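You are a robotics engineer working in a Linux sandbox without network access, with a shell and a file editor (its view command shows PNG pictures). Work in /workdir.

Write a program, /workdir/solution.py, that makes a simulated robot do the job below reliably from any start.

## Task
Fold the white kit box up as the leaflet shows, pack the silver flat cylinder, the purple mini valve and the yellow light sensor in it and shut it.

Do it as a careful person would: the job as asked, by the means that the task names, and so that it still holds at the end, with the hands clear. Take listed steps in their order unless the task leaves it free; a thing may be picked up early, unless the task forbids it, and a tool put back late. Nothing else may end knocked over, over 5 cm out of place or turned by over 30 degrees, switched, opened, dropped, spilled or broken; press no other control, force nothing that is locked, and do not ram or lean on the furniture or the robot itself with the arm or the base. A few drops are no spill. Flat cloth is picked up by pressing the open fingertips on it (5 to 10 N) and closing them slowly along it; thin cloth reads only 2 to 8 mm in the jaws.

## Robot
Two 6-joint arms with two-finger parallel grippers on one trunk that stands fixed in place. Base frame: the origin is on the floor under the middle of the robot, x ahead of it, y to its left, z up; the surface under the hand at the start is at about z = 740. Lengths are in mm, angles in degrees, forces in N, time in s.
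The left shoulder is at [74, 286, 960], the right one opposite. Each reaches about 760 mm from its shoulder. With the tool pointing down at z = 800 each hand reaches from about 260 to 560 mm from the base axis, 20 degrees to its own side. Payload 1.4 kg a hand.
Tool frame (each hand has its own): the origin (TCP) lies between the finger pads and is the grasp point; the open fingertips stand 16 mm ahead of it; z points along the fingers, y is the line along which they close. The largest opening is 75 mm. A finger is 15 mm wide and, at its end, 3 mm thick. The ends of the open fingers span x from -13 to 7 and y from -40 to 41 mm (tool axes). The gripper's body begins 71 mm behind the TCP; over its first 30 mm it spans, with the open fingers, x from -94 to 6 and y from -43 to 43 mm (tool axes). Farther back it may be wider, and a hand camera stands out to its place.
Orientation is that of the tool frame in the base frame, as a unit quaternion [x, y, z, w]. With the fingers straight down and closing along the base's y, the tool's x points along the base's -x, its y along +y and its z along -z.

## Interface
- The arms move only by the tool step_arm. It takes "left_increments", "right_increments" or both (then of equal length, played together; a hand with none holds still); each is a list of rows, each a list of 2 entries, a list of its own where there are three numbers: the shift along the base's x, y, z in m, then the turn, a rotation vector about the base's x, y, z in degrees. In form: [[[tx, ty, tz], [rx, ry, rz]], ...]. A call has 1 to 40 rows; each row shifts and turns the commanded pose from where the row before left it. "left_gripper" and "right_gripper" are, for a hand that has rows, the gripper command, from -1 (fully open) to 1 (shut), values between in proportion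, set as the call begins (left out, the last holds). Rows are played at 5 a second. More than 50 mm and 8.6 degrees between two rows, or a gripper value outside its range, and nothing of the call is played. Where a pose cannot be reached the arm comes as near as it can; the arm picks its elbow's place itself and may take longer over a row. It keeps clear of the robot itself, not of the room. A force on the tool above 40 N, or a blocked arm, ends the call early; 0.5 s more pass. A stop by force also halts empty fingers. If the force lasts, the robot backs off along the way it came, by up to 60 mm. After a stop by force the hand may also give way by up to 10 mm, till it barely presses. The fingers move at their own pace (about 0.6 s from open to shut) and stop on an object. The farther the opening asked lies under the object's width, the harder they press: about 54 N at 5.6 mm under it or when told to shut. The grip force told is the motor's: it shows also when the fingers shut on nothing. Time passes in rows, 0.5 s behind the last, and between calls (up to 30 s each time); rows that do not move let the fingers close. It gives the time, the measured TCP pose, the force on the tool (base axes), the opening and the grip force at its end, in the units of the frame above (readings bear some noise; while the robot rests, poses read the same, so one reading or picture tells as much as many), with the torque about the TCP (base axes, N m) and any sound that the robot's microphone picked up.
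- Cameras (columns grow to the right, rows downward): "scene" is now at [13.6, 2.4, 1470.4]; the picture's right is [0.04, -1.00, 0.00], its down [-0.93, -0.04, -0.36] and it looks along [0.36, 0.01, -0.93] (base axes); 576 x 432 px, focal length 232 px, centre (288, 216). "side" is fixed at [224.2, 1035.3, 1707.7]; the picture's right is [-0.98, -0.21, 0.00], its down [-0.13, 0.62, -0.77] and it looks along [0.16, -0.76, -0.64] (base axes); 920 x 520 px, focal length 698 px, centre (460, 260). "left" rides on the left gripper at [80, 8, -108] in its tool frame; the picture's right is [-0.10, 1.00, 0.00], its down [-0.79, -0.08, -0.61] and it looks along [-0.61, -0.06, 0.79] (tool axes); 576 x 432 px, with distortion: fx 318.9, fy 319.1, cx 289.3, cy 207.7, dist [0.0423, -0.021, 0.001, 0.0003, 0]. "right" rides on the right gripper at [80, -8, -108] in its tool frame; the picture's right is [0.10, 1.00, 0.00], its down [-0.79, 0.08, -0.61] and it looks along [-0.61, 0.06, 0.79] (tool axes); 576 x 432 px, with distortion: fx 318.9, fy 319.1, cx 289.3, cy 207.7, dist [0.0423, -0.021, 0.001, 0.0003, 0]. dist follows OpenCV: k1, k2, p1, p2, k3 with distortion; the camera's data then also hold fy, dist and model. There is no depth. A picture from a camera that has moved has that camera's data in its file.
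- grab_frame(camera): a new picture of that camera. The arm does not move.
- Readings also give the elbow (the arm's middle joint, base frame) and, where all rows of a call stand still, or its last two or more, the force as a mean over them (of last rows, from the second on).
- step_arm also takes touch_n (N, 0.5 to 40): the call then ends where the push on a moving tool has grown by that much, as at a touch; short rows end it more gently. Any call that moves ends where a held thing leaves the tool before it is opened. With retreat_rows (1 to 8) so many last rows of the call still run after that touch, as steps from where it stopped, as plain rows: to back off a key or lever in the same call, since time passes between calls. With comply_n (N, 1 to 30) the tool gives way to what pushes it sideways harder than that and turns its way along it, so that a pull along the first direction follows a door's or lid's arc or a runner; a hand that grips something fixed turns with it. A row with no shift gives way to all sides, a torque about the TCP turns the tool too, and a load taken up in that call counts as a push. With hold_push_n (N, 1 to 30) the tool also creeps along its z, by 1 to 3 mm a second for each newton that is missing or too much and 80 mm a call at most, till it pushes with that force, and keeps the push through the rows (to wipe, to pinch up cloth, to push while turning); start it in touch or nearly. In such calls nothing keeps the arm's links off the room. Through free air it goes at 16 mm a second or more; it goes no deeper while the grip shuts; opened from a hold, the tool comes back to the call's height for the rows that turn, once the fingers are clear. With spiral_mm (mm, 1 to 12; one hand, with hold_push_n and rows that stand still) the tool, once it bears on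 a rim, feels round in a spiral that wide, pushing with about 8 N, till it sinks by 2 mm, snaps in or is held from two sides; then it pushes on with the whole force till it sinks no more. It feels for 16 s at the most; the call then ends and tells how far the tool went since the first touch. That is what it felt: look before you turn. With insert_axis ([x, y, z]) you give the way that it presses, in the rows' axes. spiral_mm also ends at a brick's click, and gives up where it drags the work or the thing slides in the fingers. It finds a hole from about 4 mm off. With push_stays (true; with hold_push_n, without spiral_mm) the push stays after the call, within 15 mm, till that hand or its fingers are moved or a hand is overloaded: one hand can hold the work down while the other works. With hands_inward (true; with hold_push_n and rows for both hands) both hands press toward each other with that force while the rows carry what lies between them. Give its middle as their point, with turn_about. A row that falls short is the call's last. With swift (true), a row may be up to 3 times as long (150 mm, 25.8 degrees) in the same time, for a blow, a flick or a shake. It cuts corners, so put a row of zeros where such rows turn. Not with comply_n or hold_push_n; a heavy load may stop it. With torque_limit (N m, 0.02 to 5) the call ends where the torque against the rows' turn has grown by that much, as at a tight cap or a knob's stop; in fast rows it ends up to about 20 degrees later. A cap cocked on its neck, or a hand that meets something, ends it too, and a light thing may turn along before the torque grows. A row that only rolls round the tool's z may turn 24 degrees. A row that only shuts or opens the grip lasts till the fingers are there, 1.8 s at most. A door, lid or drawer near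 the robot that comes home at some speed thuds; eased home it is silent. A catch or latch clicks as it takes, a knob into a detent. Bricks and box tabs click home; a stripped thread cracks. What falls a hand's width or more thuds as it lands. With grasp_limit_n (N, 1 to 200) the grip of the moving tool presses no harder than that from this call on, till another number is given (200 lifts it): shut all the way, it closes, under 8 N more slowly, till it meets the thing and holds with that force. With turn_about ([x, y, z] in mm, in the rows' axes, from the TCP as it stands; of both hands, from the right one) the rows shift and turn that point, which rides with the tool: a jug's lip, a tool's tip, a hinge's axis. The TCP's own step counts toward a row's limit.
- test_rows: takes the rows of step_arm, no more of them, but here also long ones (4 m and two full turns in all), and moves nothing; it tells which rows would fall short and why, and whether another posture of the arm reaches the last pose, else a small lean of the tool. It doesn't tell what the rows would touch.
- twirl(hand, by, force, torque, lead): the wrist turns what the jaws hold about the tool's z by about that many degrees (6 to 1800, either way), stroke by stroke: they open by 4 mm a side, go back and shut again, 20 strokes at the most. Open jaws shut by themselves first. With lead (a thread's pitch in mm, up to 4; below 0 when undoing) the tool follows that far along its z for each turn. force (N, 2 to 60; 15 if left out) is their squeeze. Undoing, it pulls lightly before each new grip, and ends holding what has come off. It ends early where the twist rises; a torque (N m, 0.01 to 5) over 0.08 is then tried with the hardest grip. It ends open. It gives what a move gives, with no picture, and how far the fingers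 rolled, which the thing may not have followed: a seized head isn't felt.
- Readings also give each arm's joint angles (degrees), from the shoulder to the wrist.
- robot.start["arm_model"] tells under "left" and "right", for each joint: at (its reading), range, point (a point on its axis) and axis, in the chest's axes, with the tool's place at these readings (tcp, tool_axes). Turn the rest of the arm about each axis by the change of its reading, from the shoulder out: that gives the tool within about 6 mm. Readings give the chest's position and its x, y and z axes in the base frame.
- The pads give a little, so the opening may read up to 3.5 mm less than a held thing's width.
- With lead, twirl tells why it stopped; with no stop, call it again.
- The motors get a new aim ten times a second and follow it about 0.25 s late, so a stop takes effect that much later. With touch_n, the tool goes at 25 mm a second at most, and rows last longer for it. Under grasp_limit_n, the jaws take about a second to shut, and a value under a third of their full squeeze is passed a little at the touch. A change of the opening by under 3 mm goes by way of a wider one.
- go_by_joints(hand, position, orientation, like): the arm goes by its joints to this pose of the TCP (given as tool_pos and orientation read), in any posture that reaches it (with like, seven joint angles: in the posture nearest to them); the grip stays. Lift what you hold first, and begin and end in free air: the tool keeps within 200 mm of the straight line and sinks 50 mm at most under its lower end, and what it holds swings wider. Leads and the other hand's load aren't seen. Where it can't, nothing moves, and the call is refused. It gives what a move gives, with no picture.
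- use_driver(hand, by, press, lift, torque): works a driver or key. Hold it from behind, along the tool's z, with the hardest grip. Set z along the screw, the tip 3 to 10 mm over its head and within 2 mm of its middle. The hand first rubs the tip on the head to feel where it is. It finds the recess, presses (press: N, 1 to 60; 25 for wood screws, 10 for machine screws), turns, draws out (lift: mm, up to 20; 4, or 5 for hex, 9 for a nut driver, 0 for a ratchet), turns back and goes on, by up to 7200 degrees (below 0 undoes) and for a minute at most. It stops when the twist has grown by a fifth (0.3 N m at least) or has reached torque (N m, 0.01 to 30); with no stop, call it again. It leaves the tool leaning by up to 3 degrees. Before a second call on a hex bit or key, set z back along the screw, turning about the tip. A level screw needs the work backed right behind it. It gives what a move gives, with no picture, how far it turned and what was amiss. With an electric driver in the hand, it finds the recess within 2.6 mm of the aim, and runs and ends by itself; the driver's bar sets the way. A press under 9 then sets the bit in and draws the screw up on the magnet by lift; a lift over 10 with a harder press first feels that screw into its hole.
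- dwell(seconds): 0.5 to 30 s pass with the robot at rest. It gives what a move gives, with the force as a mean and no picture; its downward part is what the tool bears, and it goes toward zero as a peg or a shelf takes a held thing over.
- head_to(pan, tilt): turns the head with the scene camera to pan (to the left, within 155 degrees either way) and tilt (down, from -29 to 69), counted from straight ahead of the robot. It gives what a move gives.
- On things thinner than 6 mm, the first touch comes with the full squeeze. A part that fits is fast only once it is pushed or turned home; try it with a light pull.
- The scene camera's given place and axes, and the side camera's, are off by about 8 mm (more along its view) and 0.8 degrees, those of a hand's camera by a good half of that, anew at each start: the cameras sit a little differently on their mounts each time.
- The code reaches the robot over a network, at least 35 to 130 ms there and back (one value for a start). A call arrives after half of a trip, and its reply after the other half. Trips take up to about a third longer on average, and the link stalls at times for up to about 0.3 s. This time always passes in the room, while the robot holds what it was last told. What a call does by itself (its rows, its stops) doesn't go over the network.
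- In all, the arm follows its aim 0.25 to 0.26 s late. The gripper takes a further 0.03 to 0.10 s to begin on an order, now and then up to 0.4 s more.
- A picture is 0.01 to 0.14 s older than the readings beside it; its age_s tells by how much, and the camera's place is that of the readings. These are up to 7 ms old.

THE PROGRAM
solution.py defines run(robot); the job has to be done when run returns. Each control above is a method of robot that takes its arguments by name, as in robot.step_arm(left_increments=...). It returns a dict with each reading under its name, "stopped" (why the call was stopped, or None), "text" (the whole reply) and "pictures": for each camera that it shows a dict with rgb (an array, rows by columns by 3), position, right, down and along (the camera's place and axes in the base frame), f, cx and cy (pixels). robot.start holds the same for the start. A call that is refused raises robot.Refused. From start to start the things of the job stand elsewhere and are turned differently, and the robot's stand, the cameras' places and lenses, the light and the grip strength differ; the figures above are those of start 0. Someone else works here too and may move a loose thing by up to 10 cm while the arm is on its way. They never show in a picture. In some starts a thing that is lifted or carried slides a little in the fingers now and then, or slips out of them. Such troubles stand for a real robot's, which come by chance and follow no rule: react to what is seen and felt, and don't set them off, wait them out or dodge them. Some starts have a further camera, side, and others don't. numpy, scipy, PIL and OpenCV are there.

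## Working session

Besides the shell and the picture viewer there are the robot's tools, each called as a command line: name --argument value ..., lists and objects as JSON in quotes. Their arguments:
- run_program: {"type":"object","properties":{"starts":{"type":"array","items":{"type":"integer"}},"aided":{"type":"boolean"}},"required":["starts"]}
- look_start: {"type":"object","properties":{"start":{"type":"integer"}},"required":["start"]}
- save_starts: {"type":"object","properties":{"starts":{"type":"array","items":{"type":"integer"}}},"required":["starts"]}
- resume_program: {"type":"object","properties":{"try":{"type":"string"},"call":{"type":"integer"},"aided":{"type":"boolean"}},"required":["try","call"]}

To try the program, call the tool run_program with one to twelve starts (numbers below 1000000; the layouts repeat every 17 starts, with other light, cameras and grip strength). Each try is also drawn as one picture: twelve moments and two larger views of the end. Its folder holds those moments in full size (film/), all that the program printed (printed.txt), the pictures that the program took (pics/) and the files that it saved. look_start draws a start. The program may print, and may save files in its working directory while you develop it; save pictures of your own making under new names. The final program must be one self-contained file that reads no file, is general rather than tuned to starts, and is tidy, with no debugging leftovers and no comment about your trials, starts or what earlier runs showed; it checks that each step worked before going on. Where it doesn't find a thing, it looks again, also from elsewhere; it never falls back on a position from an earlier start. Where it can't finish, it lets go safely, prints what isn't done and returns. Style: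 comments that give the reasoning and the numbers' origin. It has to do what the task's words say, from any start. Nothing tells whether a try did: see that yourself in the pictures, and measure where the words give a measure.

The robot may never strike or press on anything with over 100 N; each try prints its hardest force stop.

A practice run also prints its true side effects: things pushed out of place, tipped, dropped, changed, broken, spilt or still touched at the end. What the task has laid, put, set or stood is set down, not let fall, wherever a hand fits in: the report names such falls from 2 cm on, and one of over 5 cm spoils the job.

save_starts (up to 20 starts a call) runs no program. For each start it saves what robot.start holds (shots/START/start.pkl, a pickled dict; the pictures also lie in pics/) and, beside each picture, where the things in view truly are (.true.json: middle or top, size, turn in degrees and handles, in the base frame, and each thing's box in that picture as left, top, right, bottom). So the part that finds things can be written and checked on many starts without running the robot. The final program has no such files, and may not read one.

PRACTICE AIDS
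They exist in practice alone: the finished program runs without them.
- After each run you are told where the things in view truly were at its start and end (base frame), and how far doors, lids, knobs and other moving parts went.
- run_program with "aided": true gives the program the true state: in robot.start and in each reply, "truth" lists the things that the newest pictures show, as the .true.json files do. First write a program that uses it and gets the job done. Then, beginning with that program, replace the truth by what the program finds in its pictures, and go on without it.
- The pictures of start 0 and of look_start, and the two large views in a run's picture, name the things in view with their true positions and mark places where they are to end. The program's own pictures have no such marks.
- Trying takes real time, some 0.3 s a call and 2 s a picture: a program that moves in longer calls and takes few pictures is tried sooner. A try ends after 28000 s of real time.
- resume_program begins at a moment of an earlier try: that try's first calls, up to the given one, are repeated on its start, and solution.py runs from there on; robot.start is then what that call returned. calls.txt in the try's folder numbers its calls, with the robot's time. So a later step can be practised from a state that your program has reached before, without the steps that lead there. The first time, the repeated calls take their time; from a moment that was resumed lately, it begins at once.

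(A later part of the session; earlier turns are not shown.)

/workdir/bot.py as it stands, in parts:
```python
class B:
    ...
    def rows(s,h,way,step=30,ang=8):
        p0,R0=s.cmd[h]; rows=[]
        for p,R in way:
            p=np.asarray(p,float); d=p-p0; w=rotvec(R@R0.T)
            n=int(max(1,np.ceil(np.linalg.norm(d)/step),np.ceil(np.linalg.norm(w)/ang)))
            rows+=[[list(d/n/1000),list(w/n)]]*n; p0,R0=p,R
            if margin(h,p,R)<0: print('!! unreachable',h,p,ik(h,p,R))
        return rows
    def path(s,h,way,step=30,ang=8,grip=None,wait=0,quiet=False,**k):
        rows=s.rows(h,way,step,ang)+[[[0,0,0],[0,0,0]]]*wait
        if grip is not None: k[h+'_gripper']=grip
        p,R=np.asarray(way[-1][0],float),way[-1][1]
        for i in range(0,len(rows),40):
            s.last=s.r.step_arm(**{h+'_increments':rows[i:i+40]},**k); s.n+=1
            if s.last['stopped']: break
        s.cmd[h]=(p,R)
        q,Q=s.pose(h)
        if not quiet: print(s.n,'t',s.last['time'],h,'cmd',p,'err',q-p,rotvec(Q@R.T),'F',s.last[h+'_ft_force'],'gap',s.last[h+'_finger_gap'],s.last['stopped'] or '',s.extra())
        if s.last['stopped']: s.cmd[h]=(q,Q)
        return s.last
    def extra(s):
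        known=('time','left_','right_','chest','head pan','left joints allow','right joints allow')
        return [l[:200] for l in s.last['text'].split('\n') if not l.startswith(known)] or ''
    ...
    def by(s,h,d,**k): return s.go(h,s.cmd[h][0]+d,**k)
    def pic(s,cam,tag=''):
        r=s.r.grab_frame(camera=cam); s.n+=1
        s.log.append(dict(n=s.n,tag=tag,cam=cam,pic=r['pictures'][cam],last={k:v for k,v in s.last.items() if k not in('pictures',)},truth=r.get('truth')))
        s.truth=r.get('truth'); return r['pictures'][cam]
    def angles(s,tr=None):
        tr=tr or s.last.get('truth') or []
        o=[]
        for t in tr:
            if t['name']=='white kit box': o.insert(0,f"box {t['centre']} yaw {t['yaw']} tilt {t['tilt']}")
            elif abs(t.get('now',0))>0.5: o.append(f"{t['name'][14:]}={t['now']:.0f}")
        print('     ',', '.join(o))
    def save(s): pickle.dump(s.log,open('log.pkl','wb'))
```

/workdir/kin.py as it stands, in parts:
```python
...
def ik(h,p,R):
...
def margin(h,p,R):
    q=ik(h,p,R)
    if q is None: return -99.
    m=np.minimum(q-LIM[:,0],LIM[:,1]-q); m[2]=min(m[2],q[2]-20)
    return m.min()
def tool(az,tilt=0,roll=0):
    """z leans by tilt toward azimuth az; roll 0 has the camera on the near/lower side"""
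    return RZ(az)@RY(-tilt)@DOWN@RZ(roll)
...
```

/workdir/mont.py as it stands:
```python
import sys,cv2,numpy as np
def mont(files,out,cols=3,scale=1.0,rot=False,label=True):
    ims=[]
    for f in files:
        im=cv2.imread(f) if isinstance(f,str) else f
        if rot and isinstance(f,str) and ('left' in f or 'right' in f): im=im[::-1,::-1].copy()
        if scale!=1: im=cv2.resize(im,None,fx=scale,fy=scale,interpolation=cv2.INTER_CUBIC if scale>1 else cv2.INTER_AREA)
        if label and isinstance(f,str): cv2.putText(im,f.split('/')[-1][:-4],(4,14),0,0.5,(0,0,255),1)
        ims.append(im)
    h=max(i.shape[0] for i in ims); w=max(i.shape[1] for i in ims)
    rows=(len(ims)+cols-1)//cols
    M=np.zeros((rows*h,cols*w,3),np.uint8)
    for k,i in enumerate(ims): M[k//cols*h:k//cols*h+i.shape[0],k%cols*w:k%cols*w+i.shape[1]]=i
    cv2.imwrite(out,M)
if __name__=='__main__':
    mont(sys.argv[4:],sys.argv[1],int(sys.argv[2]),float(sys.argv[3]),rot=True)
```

View /workdir/v/a.png

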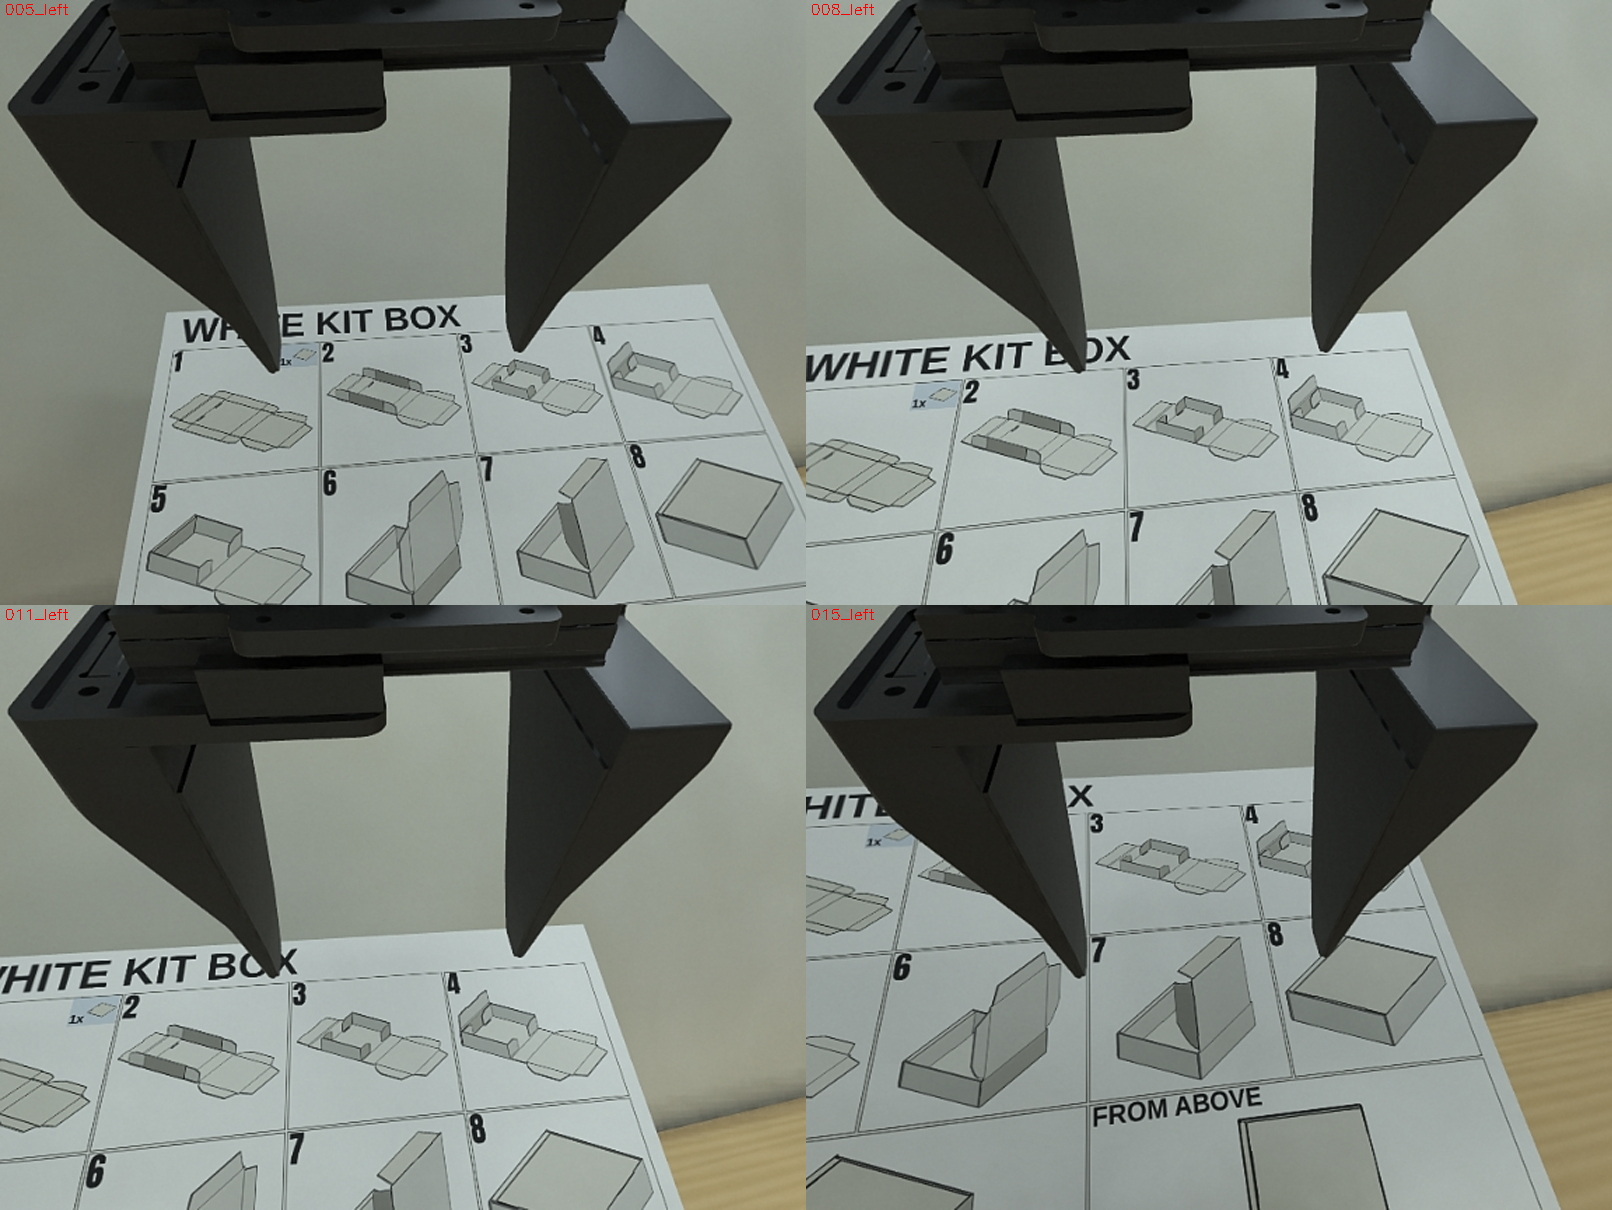

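View /workdir/v/b.png

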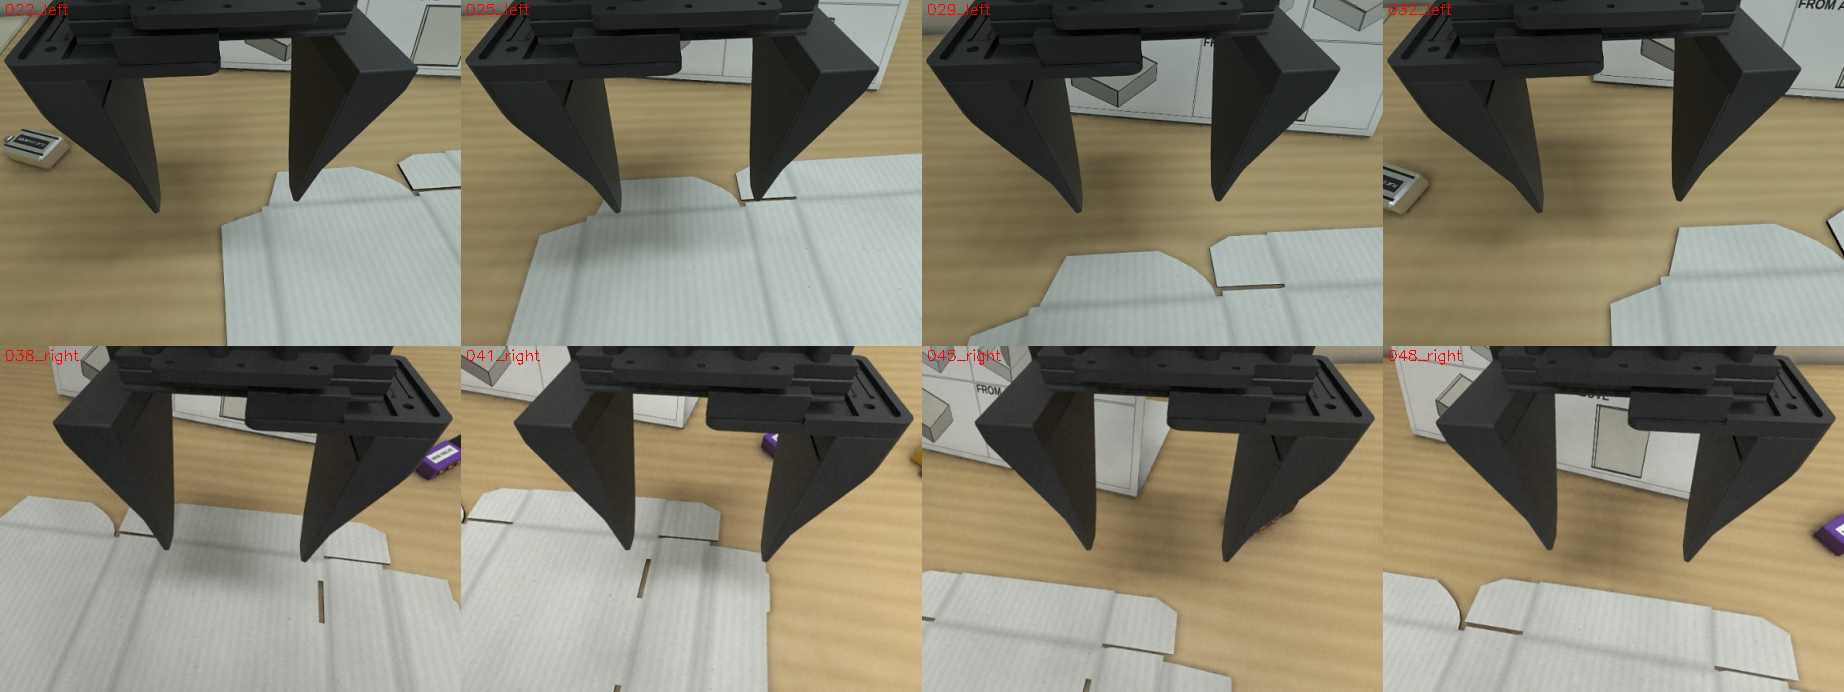

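View /workdir/v/c.png

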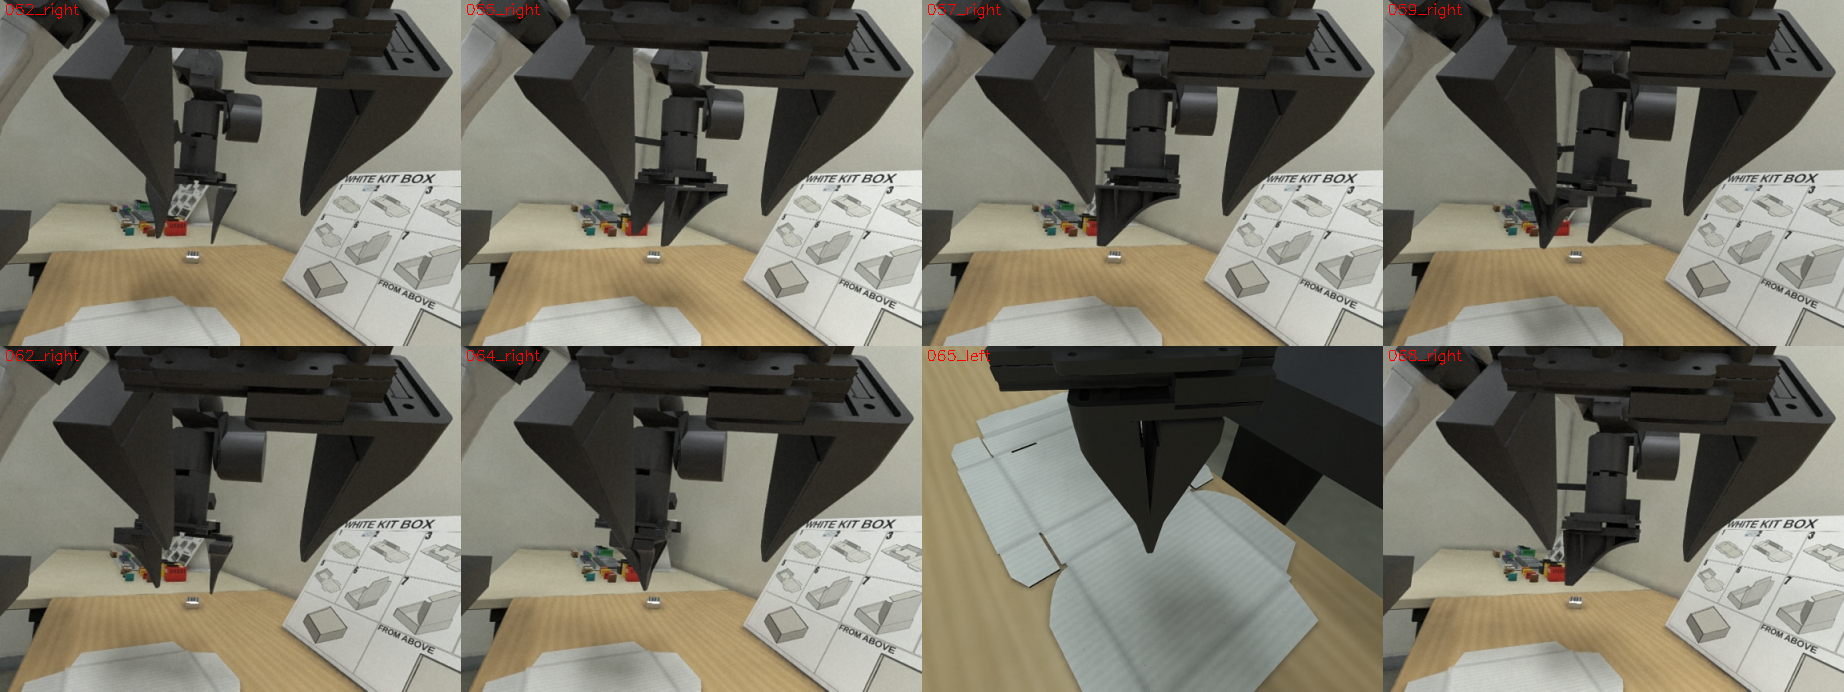

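```bash
cd /workdir; cat >> bot.py <<'E'
def tip(p,R): return (np.asarray(p,float)-16*R[:,2],R)
E
cat kin.py bot.py - > solution.py <<'E'
def run(robot):
    b=B(robot)
    RL=tool(-55,25)
    b.path('left',[tip([335,-30,800],RL)],grip=1,wait=2)
    b.path('left',[tip([335,-30,720],RL)],step=5,touch_n=8)
    b.by('left',[0,0,-10],wait=2)
    R=tool(0,0)
    b.path('right',[tip([495,-150,900],R),tip([495,-150,790],R)],grip=1,wait=2)
    b.pic('right');
    b.path('right',[tip([495,-150,730],R)],step=5,wait=2)
    b.pic('right');
    b.path('right',[tip([472,-150,733],R)],step=3,wait=2)
    b.pic('right'); b.pic('side'); b.angles()
    def arc(a,r=48): return tip([428+r*np.cos(np.radians(a))+2,-150,741+r*np.sin(np.radians(a))],R)
    for a in (10,20,35,50):
        b.path('right',[arc(a,42)],step=3,wait=2); b.angles()
        b.pic('side'); b.angles(b.truth)
    for x in (445,430,415,400):
        b.path('right',[tip([x,-150,770],R)],step=3,wait=2); b.angles()
        b.path('right',[tip([470,-150,770],R)],step=10,wait=2); b.angles()
        b.pic('side'); b.angles(b.truth)
    robot.dwell(seconds=20); b.pic('side'); b.angles(b.truth)
    b.save()
E
```

```text
(no output)
```

run_program --starts '[0]' --aided true

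```text
start 0: the program ran to its end; ended at 71 s after 32 calls; force stops 0; side effects: kit box back is still touched; picture: runs/004_start0/film.png
truly, at the start (base frame, mm): white kit box middle [336.0, -121.0, 741.0], turned -1.0 degrees; silver flat cylinder middle [525.0, 406.0, 749.0], turned 67.0 degrees; white kit box inside top [336.0, -119.0, 743.0], turned -1.0 degrees; purple mini valve middle [571.0, -339.0, 749.0], turned -53.0 degrees; yellow light sensor middle [548.0, -484.0, 749.0], turned 134.0 degrees; white kit box left lid wing middle [234.0, 90.0, 741.0], turned to 0.0 degrees (shut 90.0, open 0.0); white kit box left back ear middle [223.0, -14.0, 741.0], turned to 0.0 degrees (shut 90.0, open 0.0); white kit box lid middle [340.0, 85.0, 741.0], turned to 0.0 degrees (shut 90.0, open 0.0); white kit box back wall middle [338.0, -15.0, 741.0], turned to -0.0 degrees (shut 90.0, open 0.0); white kit box lid flap middle [341.0, 181.0, 741.0], turned to 0.0 degrees (shut 90.0, open 0.0); white kit box left side middle [221.0, -119.0, 741.0], turned to 0.0 degrees (shut 90.0, open 0.0); white kit box right lid wing middle [445.0, 87.0, 741.0], turned to 0.0 degrees (shut 90.0, open 0.0); white kit box right back ear middle [453.0, -17.0, 741.0], turned to 0.0 degrees (shut 90.0, open 0.0); white kit box right side middle [452.0, -123.0, 741.0], turned to 0.0 degrees (shut 90.0, open 0.0); white kit box left front ear middle [219.0, -227.0, 741.0], turned to -0.0 degrees (shut 90.0, open 0.0); white kit box inner wall middle [334.0, -281.0, 741.0], turned to 0.0 degrees (shut 90.0, open 0.0)
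truly, at the end (base frame, mm): white kit box middle [337.0, -122.0, 741.0], turned -1.0 degrees; silver flat cylinder middle [525.0, 406.0, 749.0], turned 67.0 degrees; white kit box inside top [337.0, -120.0, 743.0], turned -1.0 degrees; purple mini valve middle [571.0, -339.0, 749.0], turned -53.0 degrees; white kit box back wall middle [339.0, -16.0, 741.0], turned to 0.0 degrees (shut 90.0, open 0.0); white kit box lid middle [340.0, 84.0, 741.0], turned to -0.0 degrees (shut 90.0, open 0.0); white kit box left back ear middle [223.0, -15.0, 742.0], turned to 0.0 degrees (shut 90.0, open 0.0); white kit box right back ear middle [454.0, -18.0, 742.0], turned to 0.0 degrees (shut 90.0, open 0.0); white kit box left side middle [221.0, -120.0, 742.0], turned to 0.0 degrees (shut 90.0, open 0.0); white kit box right side middle [453.0, -124.0, 742.0], turned to 0.0 degrees (shut 90.0, open 0.0); white kit box left lid wing middle [235.0, 89.0, 742.0], turned to 0.0 degrees (shut 90.0, open 0.0); white kit box right lid wing middle [446.0, 86.0, 742.0], turned to 0.0 degrees (shut 90.0, open 0.0); white kit box right front ear middle [451.0, -231.0, 742.0], turned to -0.0 degrees (shut 90.0, open 0.0); white kit box front wall middle [335.0, -228.0, 742.0], turned to -0.0 degrees (shut 90.0, open 0.0); white kit box lid flap middle [342.0, 180.0, 741.0], turned to -0.0 degrees (shut 90.0, open 0.0); white kit box wall top middle [335.0, -255.0, 741.0], turned to 0.0 degrees (shut 90.0, open 0.0)
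truly, parts that move: white kit box left lid wing turns from 90 (shut) to 0 (open) degrees: 0 at the start, 0 to 0 on the way, 0 at the end; white kit box left back ear turns from 90 (shut) to 0 (open) degrees: 0 at the start, 0 to 0 on the way, 0 at the end; white kit box lid turns from 90 (shut) to 0 (open) degrees: 0 at the start, 0 to 0 on the way, -0 at the end; white kit box back wall turns from 90 (shut) to 0 (open) degrees: -0 at the start, -0 to -0 on the way, 0 at the end; white kit box lid flap turns from 90 (shut) to 0 (open) degrees: 0 at the start, 0 to 0 on the way, -0 at the end; white kit box left side turns from 90 (shut) to 0 (open) degrees: 0 at the start, 0 to 0 on the way, 0 at the end; white kit box right lid wing turns from 90 (shut) to 0 (open) degrees: 0 at the start, 0 to 0 on the way, 0 at the end; white kit box right back ear turns from 90 (shut) to 0 (open) degrees: 0 at the start, 0 to 0 on the way, 0 at the end
t cmd [ 472. -150.  749.] err [-14.4 -18.  101.7] [0.  1.6 0. ] F [12.0, 2.0, 0.2] gap 0.0  
      box [337.0, -121.0, 741.0] yaw -1.0 tilt 0
11 t 20.1 right cmd [ 471.4 -150.   764.3] err [-15.7 -17.7  94.8] [-0.1  1.8  0. ] F [0.8, -0.6, -3.6] gap 0.0  
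      box [337.0, -121.0, 741.0] yaw -1.0 tilt 0
      box [337.0, -121.0, 741.0] yaw -1.0 tilt 0
13 t 21.7 right cmd [ 469.5 -150.   771.4] err [-15.4 -18.1  95.4] [-0.2  1.8  0. ] F [0.4, -1.4, -3.4] gap 0.0  
      box [337.0, -121.0, 741.0] yaw -1.0 tilt 0
      box [337.0, -121.0, 741.0] yaw -1.0 tilt 0
15 t 23.6 right cmd [ 464.4 -150.   781.1] err [-12.6 -17.3  97.5] [0.  1.5 0. ] F [3.5, -0.2, -1.8] gap 0.0  
      box [337.0, -121.0, 741.0] yaw -1.0 tilt 0
      box [337.0, -121.0, 741.0] yaw -1.0 tilt 0
17 t 25.4 right cmd [ 457.  -150.   789.2] err [ -8.8 -15.9 100. ] [0.2 0.6 0. ] F [11.2, 2.4, 0.2] gap 0.0  
      box [337.0, -121.0, 741.0] yaw -1.0 tilt 0
      box [337.0, -121.0, 741.0] yaw -1.0 tilt 0
19 t 27.5 right cmd [ 445. -150.  786.] err [-13.1 -16.9 103. ] [-0.1  1.5  0.1] F [10.5, 2.7, 0.9] gap 0.0  
      box [337.0, -121.0, 741.0] yaw -1.0 tilt 0
20 t 29.0 right cmd [ 470. -150.  786.] err [-14.2 -11.9 115.7] [ 0.7 -0.8 -0.2] F [-10.0, -3.1, -2.0] gap 0.0  
      box [337.0, -121.0, 741.0] yaw -1.0 tilt 0
      box [337.0, -121.0, 741.0] yaw -1.0 tilt 0
22 t 32.9 right cmd [ 430. -150.  786.] err [-13.  -16.9 103.6] [0.  1.4 0. ] F [9.6, 1.8, 1.0] gap 0.0  
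      box [337.0, -121.0, 741.0] yaw -1.0 tilt 0
23 t 34.6 right cmd [ 470. -150.  786.] err [-14.2 -11.3 116.5] [ 0.7 -1.  -0.3] F [-11.3, -3.3, -2.2] gap 0.0  
      box [337.0, -121.0, 741.0] yaw -1.0 tilt 0
      box [337.0, -121.0, 741.0] yaw -1.0 tilt 0
25 t 39.5 right cmd [ 415. -150.  786.] err [-13.7 -16.8 104.7] [0.  1.3 0. ] F [7.9, 1.9, 0.5] gap 0.0  
      box [337.0, -121.0, 741.0] yaw -1.0 tilt 0
26 t 41.7 right cmd [ 470. -150.  786.] err [-15.7 -10.4 116.9] [ 0.7 -1.  -0.5] F [-10.8, -3.7, -2.2] gap 0.0  
      box [337.0, -122.0, 741.0] yaw -1.0 tilt 0
      box [337.0, -122.0, 741.0] yaw -1.0 tilt 0
28 t 47.5 right cmd [ 400. -150.  786.] err [-12.6 -16.1 104.9] [0.  1.3 0.1] F [7.3, 2.1, 1.0] gap 0.0  
      box [337.0, -122.0, 741.0] yaw -1.0 tilt 0
29 t 49.9 right cmd [ 470. -150.  786.] err [-15.  -11.2 115.6] [ 0.7 -0.9 -0.3] F [-11.2, -2.7, -2.4] gap 0.0  
      box [337.0, -122.0, 741.0] yaw -1.0 tilt 0
      box [337.0, -122.0, 741.0] yaw -1.0 tilt 0
      box [337.0, -122.0, 741.0] yaw -1.0 tilt 0
```

```bash
cd /workdir; head -9 runs/004_start0/printed.txt | cut -c1-330
```

```text
1 t 2.6 left cmd [331.1 -24.5 814.5] err [3.5 1.  7.8] [-0.2 -0.5  1.3] F [-0.1, 0.0, 1.9] gap 0.0  
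2 t 6.7 left cmd [331.1 -24.5 734.5] err [ 5.8 -1.3 24.3] [-0.5 -0.7  1. ] F [-0.6, 0.9, 1.5] gap 0.0 stopped in row 16 (left hand): the force on the tool changed by as much as was asked; the commanded pose now lies on the row's line, as far along as the tool got ["stopped in row 16 (left hand): the force on the tool changed by 
3 t 7.8 left cmd [336.9 -25.8 748.8] err [-0.1 -0.1  9.7] [ 0.1 -0.   0.1] F [-1.2, 2.1, 6.2] gap 0.0  
!! unreachable right [ 495. -150.  916.] None
4 t 11.7 right cmd [ 495. -150.  806.] err [ -8.9 -14.1 116.2] [ 0.8 -1.1  0.6] F [-11.2, -4.1, -2.6] gap 0.0  ['right hand out of reach, approached as far as the arm can: row 16 (row 16: joint 4 at its end (1 is at the shoulder); short by 18.0 mm and 0.0 degrees)']
6 t 15.1 right cmd [ 495. -150.  746.] err [-14.1 -15.  105.5] [0.1 1.1 0.3] F [10.0, 2.5, 0.4] gap 0.0  
8 t 17.8 right cmd [ 472. -150.  749.] err [-14.4 -18.  101.7] [0.  1.6 0. ] F [12.0, 2.0, 0.2] gap 0.0  
      box [337.0, -121.0, 741.0] yaw -1.0 tilt 0
11 t 20.1 right cmd [ 471.4 -150.   764.3] err [-15.7 -17.7  94.8] [-0.1  1.8  0. ] F [0.8, -0.6, -3.6] gap 0.0  
```

```bash
cd /workdir; python3 - <<'E'
s=open('bot.py').read()
s="_f=open('log.txt','w')\ndef print(*a): _f.write(' '.join(str(x) for x in a)+'\\n'); _f.flush()\n"+s
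s=s.replace("if margin(h,p,R)<0: print('!! unreachable',h,p,ik(h,p,R))","assert margin(h,p,R)>=0,('unreachable',h,p,ik(h,p,R))")
s=s.replace("if s.last['stopped']: break","if s.last['stopped'] or 'out of reach' in s.last['text']: break")
s=s.replace("if s.last['stopped']: s.cmd","if s.last['stopped'] or 'out of reach' in s.last['text']: s.cmd")
s=s.replace(",s.last['stopped'] or '',s.extra())",",s.extra())")
open('bot.py','w').write(s)
s=open('solution.py').read(); s=s[s.index('def run('):]
s=s.replace("tip([495,-150,900],R)","tip([400,-200,880],R)").replace("b.by('left',[0,0,-10]","b.by('left',[0,0,-25]")
open('e.py','w').write(s)
E
cat kin.py bot.py e.py > solution.py
```

```text
(no output)
```

run_program --starts '[0]' --aided true

```text
start 0: the program ran to its end; ended at 71 s after 32 calls; force stops 0; side effects: kit box back is still touched; picture: runs/005_start0/film.png
truly, at the start (base frame, mm): white kit box middle [336.0, -121.0, 741.0], turned -1.0 degrees; silver flat cylinder middle [525.0, 406.0, 749.0], turned 67.0 degrees; white kit box inside top [336.0, -119.0, 743.0], turned -1.0 degrees; purple mini valve middle [571.0, -339.0, 749.0], turned -53.0 degrees; yellow light sensor middle [548.0, -484.0, 749.0], turned 134.0 degrees; white kit box left lid wing middle [234.0, 90.0, 741.0], turned to 0.0 degrees (shut 90.0, open 0.0); white kit box left back ear middle [223.0, -14.0, 741.0], turned to 0.0 degrees (shut 90.0, open 0.0); white kit box lid middle [340.0, 85.0, 741.0], turned to 0.0 degrees (shut 90.0, open 0.0); white kit box back wall middle [338.0, -15.0, 741.0], turned to -0.0 degrees (shut 90.0, open 0.0); white kit box lid flap middle [341.0, 181.0, 741.0], turned to 0.0 degrees (shut 90.0, open 0.0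); white kit box left side middle [221.0, -119.0, 741.0], turned to 0.0 degrees (shut 90.0, open 0.0); white kit box right lid wing middle [445.0, 87.0, 741.0], turned to 0.0 degrees (shut 90.0, open 0.0); white kit box right back ear middle [453.0, -17.0, 741.0], turned to 0.0 degrees (shut 90.0, open 0.0); white kit box right side middle [452.0, -123.0, 741.0], turned to 0.0 degrees (shut 90.0, open 0.0); white kit box left front ear middle [219.0, -227.0, 741.0], turned to -0.0 degrees (shut 90.0, open 0.0); white kit box inner wall middle [334.0, -281.0, 741.0], turned to 0.0 degrees (shut 90.0, open 0.0)
truly, at the end (base frame, mm): white kit box middle [337.0, -129.0, 742.0], turned -3.0 degrees; silver flat cylinder middle [525.0, 406.0, 749.0], turned 67.0 degrees; white kit box inside top [337.0, -127.0, 743.0], turned -3.0 degrees; purple mini valve middle [571.0, -339.0, 749.0], turned -53.0 degrees; yellow light sensor middle [548.0, -484.0, 749.0], turned 134.0 degrees; white kit box back wall middle [342.0, -23.0, 741.0], turned to 0.3 degrees (shut 90.0, open 0.0); white kit box right side middle [452.0, -135.0, 742.0], turned to 0.5 degrees (shut 90.0, open 0.0); white kit box right front ear middle [447.0, -242.0, 743.0], turned to -0.1 degrees (shut 90.0, open 0.0); white kit box lid middle [347.0, 77.0, 741.0], turned to -0.0 degrees (shut 90.0, open 0.0); white kit box left back ear middle [227.0, -18.0, 742.0], turned to 0.5 degrees (shut 90.0, open 0.0); white kit box right back ear middle [458.0, -30.0, 742.0], turned to 0.5 degrees (shut 90.0, open 0.0); white kit box left side middle [221.0, -123.0, 742.0], turned to 0.0 degrees (shut 90.0, open 0.0); white kit box left lid wing middle [242.0, 86.0, 742.0], turned to 0.0 degrees (shut 90.0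, open 0.0); white kit box right lid wing middle [453.0, 75.0, 742.0], turned to 0.0 degrees (shut 90.0, open 0.0); white kit box front wall middle [332.0, -234.0, 742.0], turned to -0.7 degrees (shut 90.0, open 0.0); white kit box wall top middle [330.0, -262.0, 742.0], turned to -0.1 degrees (shut 90.0, open 0.0)
truly, parts that move: white kit box left lid wing turns from 90 (shut) to 0 (open) degrees: 0 at the start, 0 to 0 on the way, 0 at the end; white kit box left back ear turns from 90 (shut) to 0 (open) degrees: 0 at the start, 0 to 6.4 on the way, 0.5 at the end; white kit box lid turns from 90 (shut) to 0 (open) degrees: 0 at the start, 0 to 0 on the way, -0 at the end; white kit box back wall turns from 90 (shut) to 0 (open) degrees: -0 at the start, -0 to 6.9 on the way, 0.3 at the end; white kit box lid flap turns from 90 (shut) to 0 (open) degrees: 0 at the start, 0 to 0 on the way, -0 at the end; white kit box left side turns from 90 (shut) to 0 (open) degrees: 0 at the start, 0 to 0 on the way, 0 at the end; white kit box right lid wing turns from 90 (shut) to 0 (open) degrees: 0 at the start, 0 to 0 on the way, 0 at the end; white kit box right back ear turns from 90 (shut) to 0 (open) degrees: 0 at the start, 0 to 6.1 on the way, 0.5 at the end
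```

```bash
cd /workdir; cut -c1-170 $(ls -d runs/* | tail -1)/log.txt
```

```text
1 t 2.6 left cmd [331.1 -24.5 814.5] err [3.8 0.4 7. ] [-0.2 -0.6  1.1] F [1.2, -1.5, 1.8] gap 0.0 
2 t 6.6 left cmd [331.1 -24.5 734.5] err [ 5.1 -1.1 24.4] [-0.3 -0.8  0.7] F [-0.6, 0.9, 1.4] gap 0.0 ["stopped in row 16 (left hand): the force on the tool changed by as
3 t 7.7 left cmd [336.2 -25.6 733.9] err [ 0.3  0.1 23.6] [0. 0. 0.] F [-3.6, 4.7, 14.7] gap 0.0 
4 t 12.3 right cmd [ 495. -150.  806.] err [ 1.7 -3.3  5.7] [ 0.7 -0.8  0.2] F [-11.9, -3.9, 0.1] gap 0.0 
6 t 15.7 right cmd [ 495. -150.  746.] err [ 6.3 -0.4 14.6] [ 0.8 -1.3  0.1] F [-0.4, -1.4, 2.0] gap 0.0 
8 t 18.4 right cmd [ 472. -150.  749.] err [23.  -1.3  7.8] [ 1.3 -4.4 -0.1] F [11.7, 0.4, 2.9] gap 0.0 
      box [338.0, -122.0, 741.0] yaw -1.0 tilt 0
11 t 20.7 right cmd [ 471.4 -150.   764.3] err [ 9.6 -1.9 -6.7] [ 0.2 -1.7  0.2] F [7.3, 0.5, -2.5] gap 0.0 
      box [338.0, -122.0, 741.0] yaw -1.0 tilt 0
      box [338.0, -122.0, 741.0] yaw -1.0 tilt 0
13 t 22.4 right cmd [ 469.5 -150.   771.4] err [ 11.3  -2.2 -12.5] [ 0.2 -1.8  0.2] F [12.0, 2.3, -2.8] gap 0.0 
      box [338.0, -122.0, 742.0] yaw -1.0 tilt 0, right side=1
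      box [338.0, -122.0, 742.0] yaw -1.0 tilt 0, right side=1
15 t 24.2 right cmd [ 464.4 -150.   781.1] err [ 15.2  -3.3 -12.8] [ 0.1 -2.4  0.1] F [11.1, 0.9, -3.0] gap 0.0 
      box [337.0, -123.0, 747.0] yaw -1.0 tilt 4, back wall=4, right side=3, left back ear=4, right back ear=3
      box [337.0, -123.0, 747.0] yaw -1.0 tilt 4, back wall=4, right side=3, left back ear=4, right back ear=3
17 t 26.1 right cmd [ 457.  -150.   789.2] err [ 19.9  -5.1 -12.7] [-0.1 -3.6  0. ] F [13.3, 2.0, -3.4] gap 0.0 
      box [336.0, -124.0, 751.0] yaw -2.0 tilt 7, back wall=7, right side=5, left back ear=6, right back ear=6
      box [336.0, -124.0, 751.0] yaw -2.0 tilt 7, back wall=7, right side=5, left back ear=6, right back ear=6
19 t 28.1 right cmd [ 445. -150.  786.] err [29.5 -7.4 -8.9] [-0.2 -5.5 -0.3] F [14.1, 1.1, -3.2] gap 0.0 
      box [334.0, -125.0, 751.0] yaw -3.0 tilt 7, back wall=7, right side=5, left back ear=6, right back ear=6
20 t 29.7 right cmd [ 470. -150.  786.] err [ 1.1 -1.6  6.3] [ 0.1 -1.1  0.1] F [-11.2, -4.3, 0.8] gap 0.0 
      box [334.0, -126.0, 742.0] yaw -3.0 tilt 0, front wall=-1
      box [334.0, -126.0, 742.0] yaw -3.0 tilt 0, front wall=-1
22 t 33.5 right cmd [ 430. -150.  786.] err [ -3.7  -5.5 -10.5] [-0.8  1.5  0.2] F [9.6, 1.5, -2.6] gap 0.0 
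      box [335.0, -126.0, 742.0] yaw -3.0 tilt 0, front wall=-1
23 t 35.3 right cmd [ 470. -150.  786.] err [-0.1  1.1  5.2] [ 0.1 -1.1 -0.3] F [-10.2, -1.8, 0.7] gap 0.0 
      box [335.0, -126.0, 742.0] yaw -3.0 tilt 0, front wall=-1
      box [335.0, -126.0, 742.0] yaw -3.0 tilt 0, front wall=-1
25 t 40.1 right cmd [ 415. -150.  786.] err [-3.8 -5.1 -9.3] [-0.7  1.5  0.2] F [8.2, 2.5, -2.4] gap 0.0 
      box [335.0, -127.0, 742.0] yaw -3.0 tilt 0, front wall=-1
26 t 42.3 right cmd [ 470. -150.  786.] err [-1.6  2.4  6.2] [ 0.2 -1.1 -0.2] F [-10.3, -2.0, 1.3] gap 0.0 
      box [335.0, -127.0, 742.0] yaw -3.0 tilt 0, front wall=-1
      box [335.0, -127.0, 742.0] yaw -3.0 tilt 0, front wall=-1
28 t 48.1 right cmd [ 400. -150.  786.] err [-2.5 -4.4 -8.7] [-0.7  1.4  0.1] F [7.8, 2.2, -2.9] gap 0.0 
      box [336.0, -127.0, 742.0] yaw -3.0 tilt 0, front wall=-1
29 t 50.5 right cmd [ 470. -150.  786.] err [-0.6  1.5  5.3] [ 0.2 -1.1 -0.3] F [-9.7, -3.0, 1.3] gap 0.0 
      box [336.0, -127.0, 742.0] yaw -3.0 tilt 0, front wall=-1
      box [336.0, -127.0, 742.0] yaw -3.0 tilt 0, front wall=-1
      box [337.0, -129.0, 742.0] yaw -3.0 tilt 0, front wall=-1
```

```bash
cd /workdir; cat > e.py <<'E'
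def run(robot):
    b=B(robot)
    RL=tool(-60,35)
    b.path('left',[tip([365,-80,800],RL)],grip=1,wait=2)
    b.path('left',[tip([365,-80,715],RL)],step=10,wait=2)
    R=tool(20,0)
    b.path('right',[tip([400,-230,860],R),tip([492,-175,790],R)],grip=1,wait=2)
    b.path('right',[tip([492,-175,728],R)],step=10,wait=2)
    b.path('right',[tip([465,-175,733],R)],step=4,wait=2)
    b.pic('right'); b.pic('side'); b.angles()
    for x,z in ((462,765),(455,780),(445,790)):
        b.path('right',[tip([x,-175,z],R)],step=4,wait=2); b.angles()
    b.pic('right');b.pic('side')
    for x in (430,415,400,385):
        b.path('right',[tip([x,-175,780],R)],step=5,wait=2); b.angles()
        b.pic('side')
        b.path('right',[tip([480,-175,760],R)],step=20,wait=2); b.angles()
    robot.dwell(seconds=20); b.pic('side'); b.angles(b.truth)
    b.save()
E
cat kin.py bot.py e.py > solution.py; cat > last <<'E'
#!/bin/bash
ls -d /workdir/runs/* | tail -${1:-1}
E
chmod +x last
```

```text
(no output)
```

run_program --starts '[0]' --aided true

```text
start 0: the program ran to its end; ended at 65 s after 26 calls; force stops 0; side effects: kit box is still touched; picture: runs/006_start0/film.png
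truly, at the start (base frame, mm): white kit box middle [336.0, -121.0, 741.0], turned -1.0 degrees; silver flat cylinder middle [525.0, 406.0, 749.0], turned 67.0 degrees; white kit box inside top [336.0, -119.0, 743.0], turned -1.0 degrees; purple mini valve middle [571.0, -339.0, 749.0], turned -53.0 degrees; yellow light sensor middle [548.0, -484.0, 749.0], turned 134.0 degrees; white kit box left lid wing middle [234.0, 90.0, 741.0], turned to 0.0 degrees (shut 90.0, open 0.0); white kit box left back ear middle [223.0, -14.0, 741.0], turned to 0.0 degrees (shut 90.0, open 0.0); white kit box lid middle [340.0, 85.0, 741.0], turned to 0.0 degrees (shut 90.0, open 0.0); white kit box back wall middle [338.0, -15.0, 741.0], turned to -0.0 degrees (shut 90.0, open 0.0); white kit box lid flap middle [341.0, 181.0, 741.0], turned to 0.0 degrees (shut 90.0, open 0.0); white kit box left side middle [221.0, -119.0, 741.0], turned to 0.0 degrees (shut 90.0, open 0.0); white kit box right lid wing middle [445.0, 87.0, 741.0], turned to 0.0 degrees (shut 90.0, open 0.0); white kit box right back ear middle [453.0, -17.0, 741.0], turned to 0.0 degrees (shut 90.0, open 0.0); white kit box right side middle [452.0, -123.0, 741.0], turned to 0.0 degrees (shut 90.0, open 0.0); white kit box left front ear middle [219.0, -227.0, 741.0], turned to -0.0 degrees (shut 90.0, open 0.0); white kit box inner wall middle [334.0, -281.0, 741.0], turned to 0.0 degrees (shut 90.0, open 0.0)
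truly, at the end (base frame, mm): white kit box middle [345.0, -134.0, 741.0], turned -2.0 degrees; silver flat cylinder middle [525.0, 406.0, 749.0], turned 67.0 degrees; white kit box inside top [345.0, -132.0, 743.0], turned -2.0 degrees; purple mini valve middle [571.0, -339.0, 749.0], turned -53.0 degrees; yellow light sensor middle [548.0, -484.0, 749.0], turned 134.0 degrees; white kit box right side middle [460.0, -137.0, 742.0], turned to 1.3 degrees (shut 90.0, open 0.0); white kit box back wall middle [348.0, -28.0, 741.0], turned to 0.0 degrees (shut 90.0, open 0.0); white kit box right front ear middle [457.0, -245.0, 742.0], turned to 0.0 degrees (shut 90.0, open 0.0); white kit box right back ear middle [463.0, -32.0, 742.0], turned to 0.1 degrees (shut 90.0, open 0.0); white kit box left side middle [229.0, -130.0, 742.0], turned to 0.1 degrees (shut 90.0, open 0.0); white kit box left back ear middle [233.0, -25.0, 742.0], turned to 0.1 degrees (shut 90.0, open 0.0); white kit box front wall middle [342.0, -240.0, 742.0], turned to -0.0 degrees (shut 90.0, open 0.0); white kit box lid middle [351.0, 72.0, 742.0], turned to -0.0 degrees (shut 90.0, open 0.0); white kit box wall top middle [341.0, -267.0, 742.0], turned to -0.0 degrees (shut 90.0, open 0.0); white kit box right lid wing middle [457.0, 72.0, 742.0], turned to 0.0 degrees (shut 90.0, open 0.0); white kit box inner wall middle [340.0, -294.0, 742.0], turned to -0.0 degrees (shut 90.0, open 0.0)
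truly, parts that move: white kit box left lid wing turns from 90 (shut) to 0 (open) degrees: 0 at the start, 0 to 0 on the way, 0 at the end; white kit box left back ear turns from 90 (shut) to 0 (open) degrees: 0 at the start, 0 to 0.1 on the way, 0.1 at the end; white kit box lid turns from 90 (shut) to 0 (open) degrees: 0 at the start, 0 to 0 on the way, -0 at the end; white kit box back wall turns from 90 (shut) to 0 (open) degrees: -0 at the start, -0 to -0 on the way, 0 at the end; white kit box lid flap turns from 90 (shut) to 0 (open) degrees: 0 at the start, 0 to 0 on the way, 0 at the end; white kit box left side turns from 90 (shut) to 0 (open) degrees: 0 at the start, 0 to 0.1 on the way, 0.1 at the end; white kit box right lid wing turns from 90 (shut) to 0 (open) degrees: 0 at the start, 0 to 0 on the way, 0 at the end; white kit box right back ear turns from 90 (shut) to 0 (open) degrees: 0 at the start, 0 to 0.1 on the way, 0.1 at the end
```

```bash
cd /workdir; cut -c1-170 $(./last)/log.txt; python3 - <<'E'
from mont import *
import glob
d=sorted(glob.glob('runs/*'))[-1]
f=sorted(glob.glob(d+'/pics/*.png'))[4:]
mont([cv2.resize(cv2.imread(x)[130:400,380:700],None,fx=1.5,fy=1.5) if 'side' in x else cv2.resize(cv2.imread(x)[::-1,::-1],(480,360)) for x in f[:8]],'v/a.png',4)
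E
```

```text
1 t 2.8 left cmd [360.4 -72.1 813.1] err [ 4.  -0.5  8.8] [-0.3 -0.6  0.9] F [0.3, -0.9, 2.0] gap 0.0 
2 t 5.6 left cmd [360.4 -72.1 728.1] err [ 11.9 -10.9  28.7] [-2.7 -2.5  0.6] F [-3.5, 4.4, 10.0] gap 0.0 
3 t 9.9 right cmd [ 492. -175.  806.] err [-0.2 -1.2  5.2] [ 0.6 -0.6  0.2] F [-10.2, -4.0, 0.4] gap 0.0 
4 t 12.3 right cmd [ 492. -175.  744.] err [ 4.3  1.1 12.6] [ 0.6 -0.7  0.1] F [1.3, -0.5, 3.8] gap 0.0 
5 t 14.7 right cmd [ 465. -175.  749.] err [28.   1.2  8.7] [ 1.  -5.4  0.2] F [10.6, 0.5, 2.5] gap 0.0 
      box [344.0, -131.0, 741.0] yaw -1.0 tilt 0
8 t 17.6 right cmd [ 462. -175.  781.] err [ -0.1  -4.8 -13.1] [-0.8  0.8  0.1] F [8.9, 1.5, -3.2] gap 0.0 
      box [343.0, -132.0, 741.0] yaw -2.0 tilt 0, right side=1
9 t 19.6 right cmd [ 455. -175.  796.] err [  2.1  -4.  -11.7] [-0.7  0.6  0.1] F [10.3, 1.8, -3.2] gap 0.0 
      box [343.0, -132.0, 741.0] yaw -2.0 tilt 0, right side=1
10 t 21.3 right cmd [ 445. -175.  806.] err [  1.7  -4.1 -11.2] [-0.8  0.8  0.1] F [9.3, 2.3, -1.6] gap 0.0 
      box [343.0, -132.0, 741.0] yaw -2.0 tilt 0, right side=1
13 t 23.2 right cmd [ 430. -175.  796.] err [-2.2 -5.3 -9.7] [-1.1  1.7  0.2] F [8.7, 1.8, -2.9] gap 0.0 
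      box [344.0, -132.0, 741.0] yaw -2.0 tilt 0, right side=1
15 t 24.9 right cmd [ 480. -175.  776.] err [0.5 1.6 4.6] [-0.2 -0.9 -0.4] F [-10.0, -1.6, 0.5] gap 0.0 
      box [344.0, -132.0, 741.0] yaw -2.0 tilt 0, right side=1
16 t 28.7 right cmd [ 415. -175.  796.] err [-1.5 -4.9 -9. ] [-1.   1.6  0.1] F [8.8, 2.6, -2.1] gap 0.0 
      box [344.0, -132.0, 741.0] yaw -2.0 tilt 0, right side=1
18 t 30.5 right cmd [ 480. -175.  776.] err [0.8 1.  5. ] [-0.2 -1.1 -0.4] F [-10.3, -2.6, 1.3] gap 0.0 
      box [344.0, -132.0, 741.0] yaw -2.0 tilt 0, right side=1
19 t 34.9 right cmd [ 400. -175.  796.] err [-1.8 -4.7 -8.9] [-1.   1.6  0.2] F [7.4, 1.6, -2.8] gap 0.0 
      box [344.0, -133.0, 741.0] yaw -2.0 tilt 0, right side=1
21 t 36.9 right cmd [ 480. -175.  776.] err [1.  0.6 5. ] [-0.2 -1.  -0.4] F [-9.6, -2.5, 1.1] gap 0.0 
      box [344.0, -133.0, 741.0] yaw -2.0 tilt 0, right side=1
22 t 41.9 right cmd [ 385. -175.  796.] err [-2.9 -4.4 -7.4] [-1.   1.5  0.1] F [7.5, 1.9, -2.4] gap 0.0 
      box [344.0, -133.0, 741.0] yaw -2.0 tilt 0, right side=1
24 t 43.9 right cmd [ 480. -175.  776.] err [-0.9  2.1  5.7] [-0.2 -1.1 -0.4] F [-9.5, -2.7, 1.2] gap 0.0 
      box [344.0, -133.0, 741.0] yaw -2.0 tilt 0, right side=1
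      box [345.0, -134.0, 741.0] yaw -2.0 tilt 0, right side=1
```

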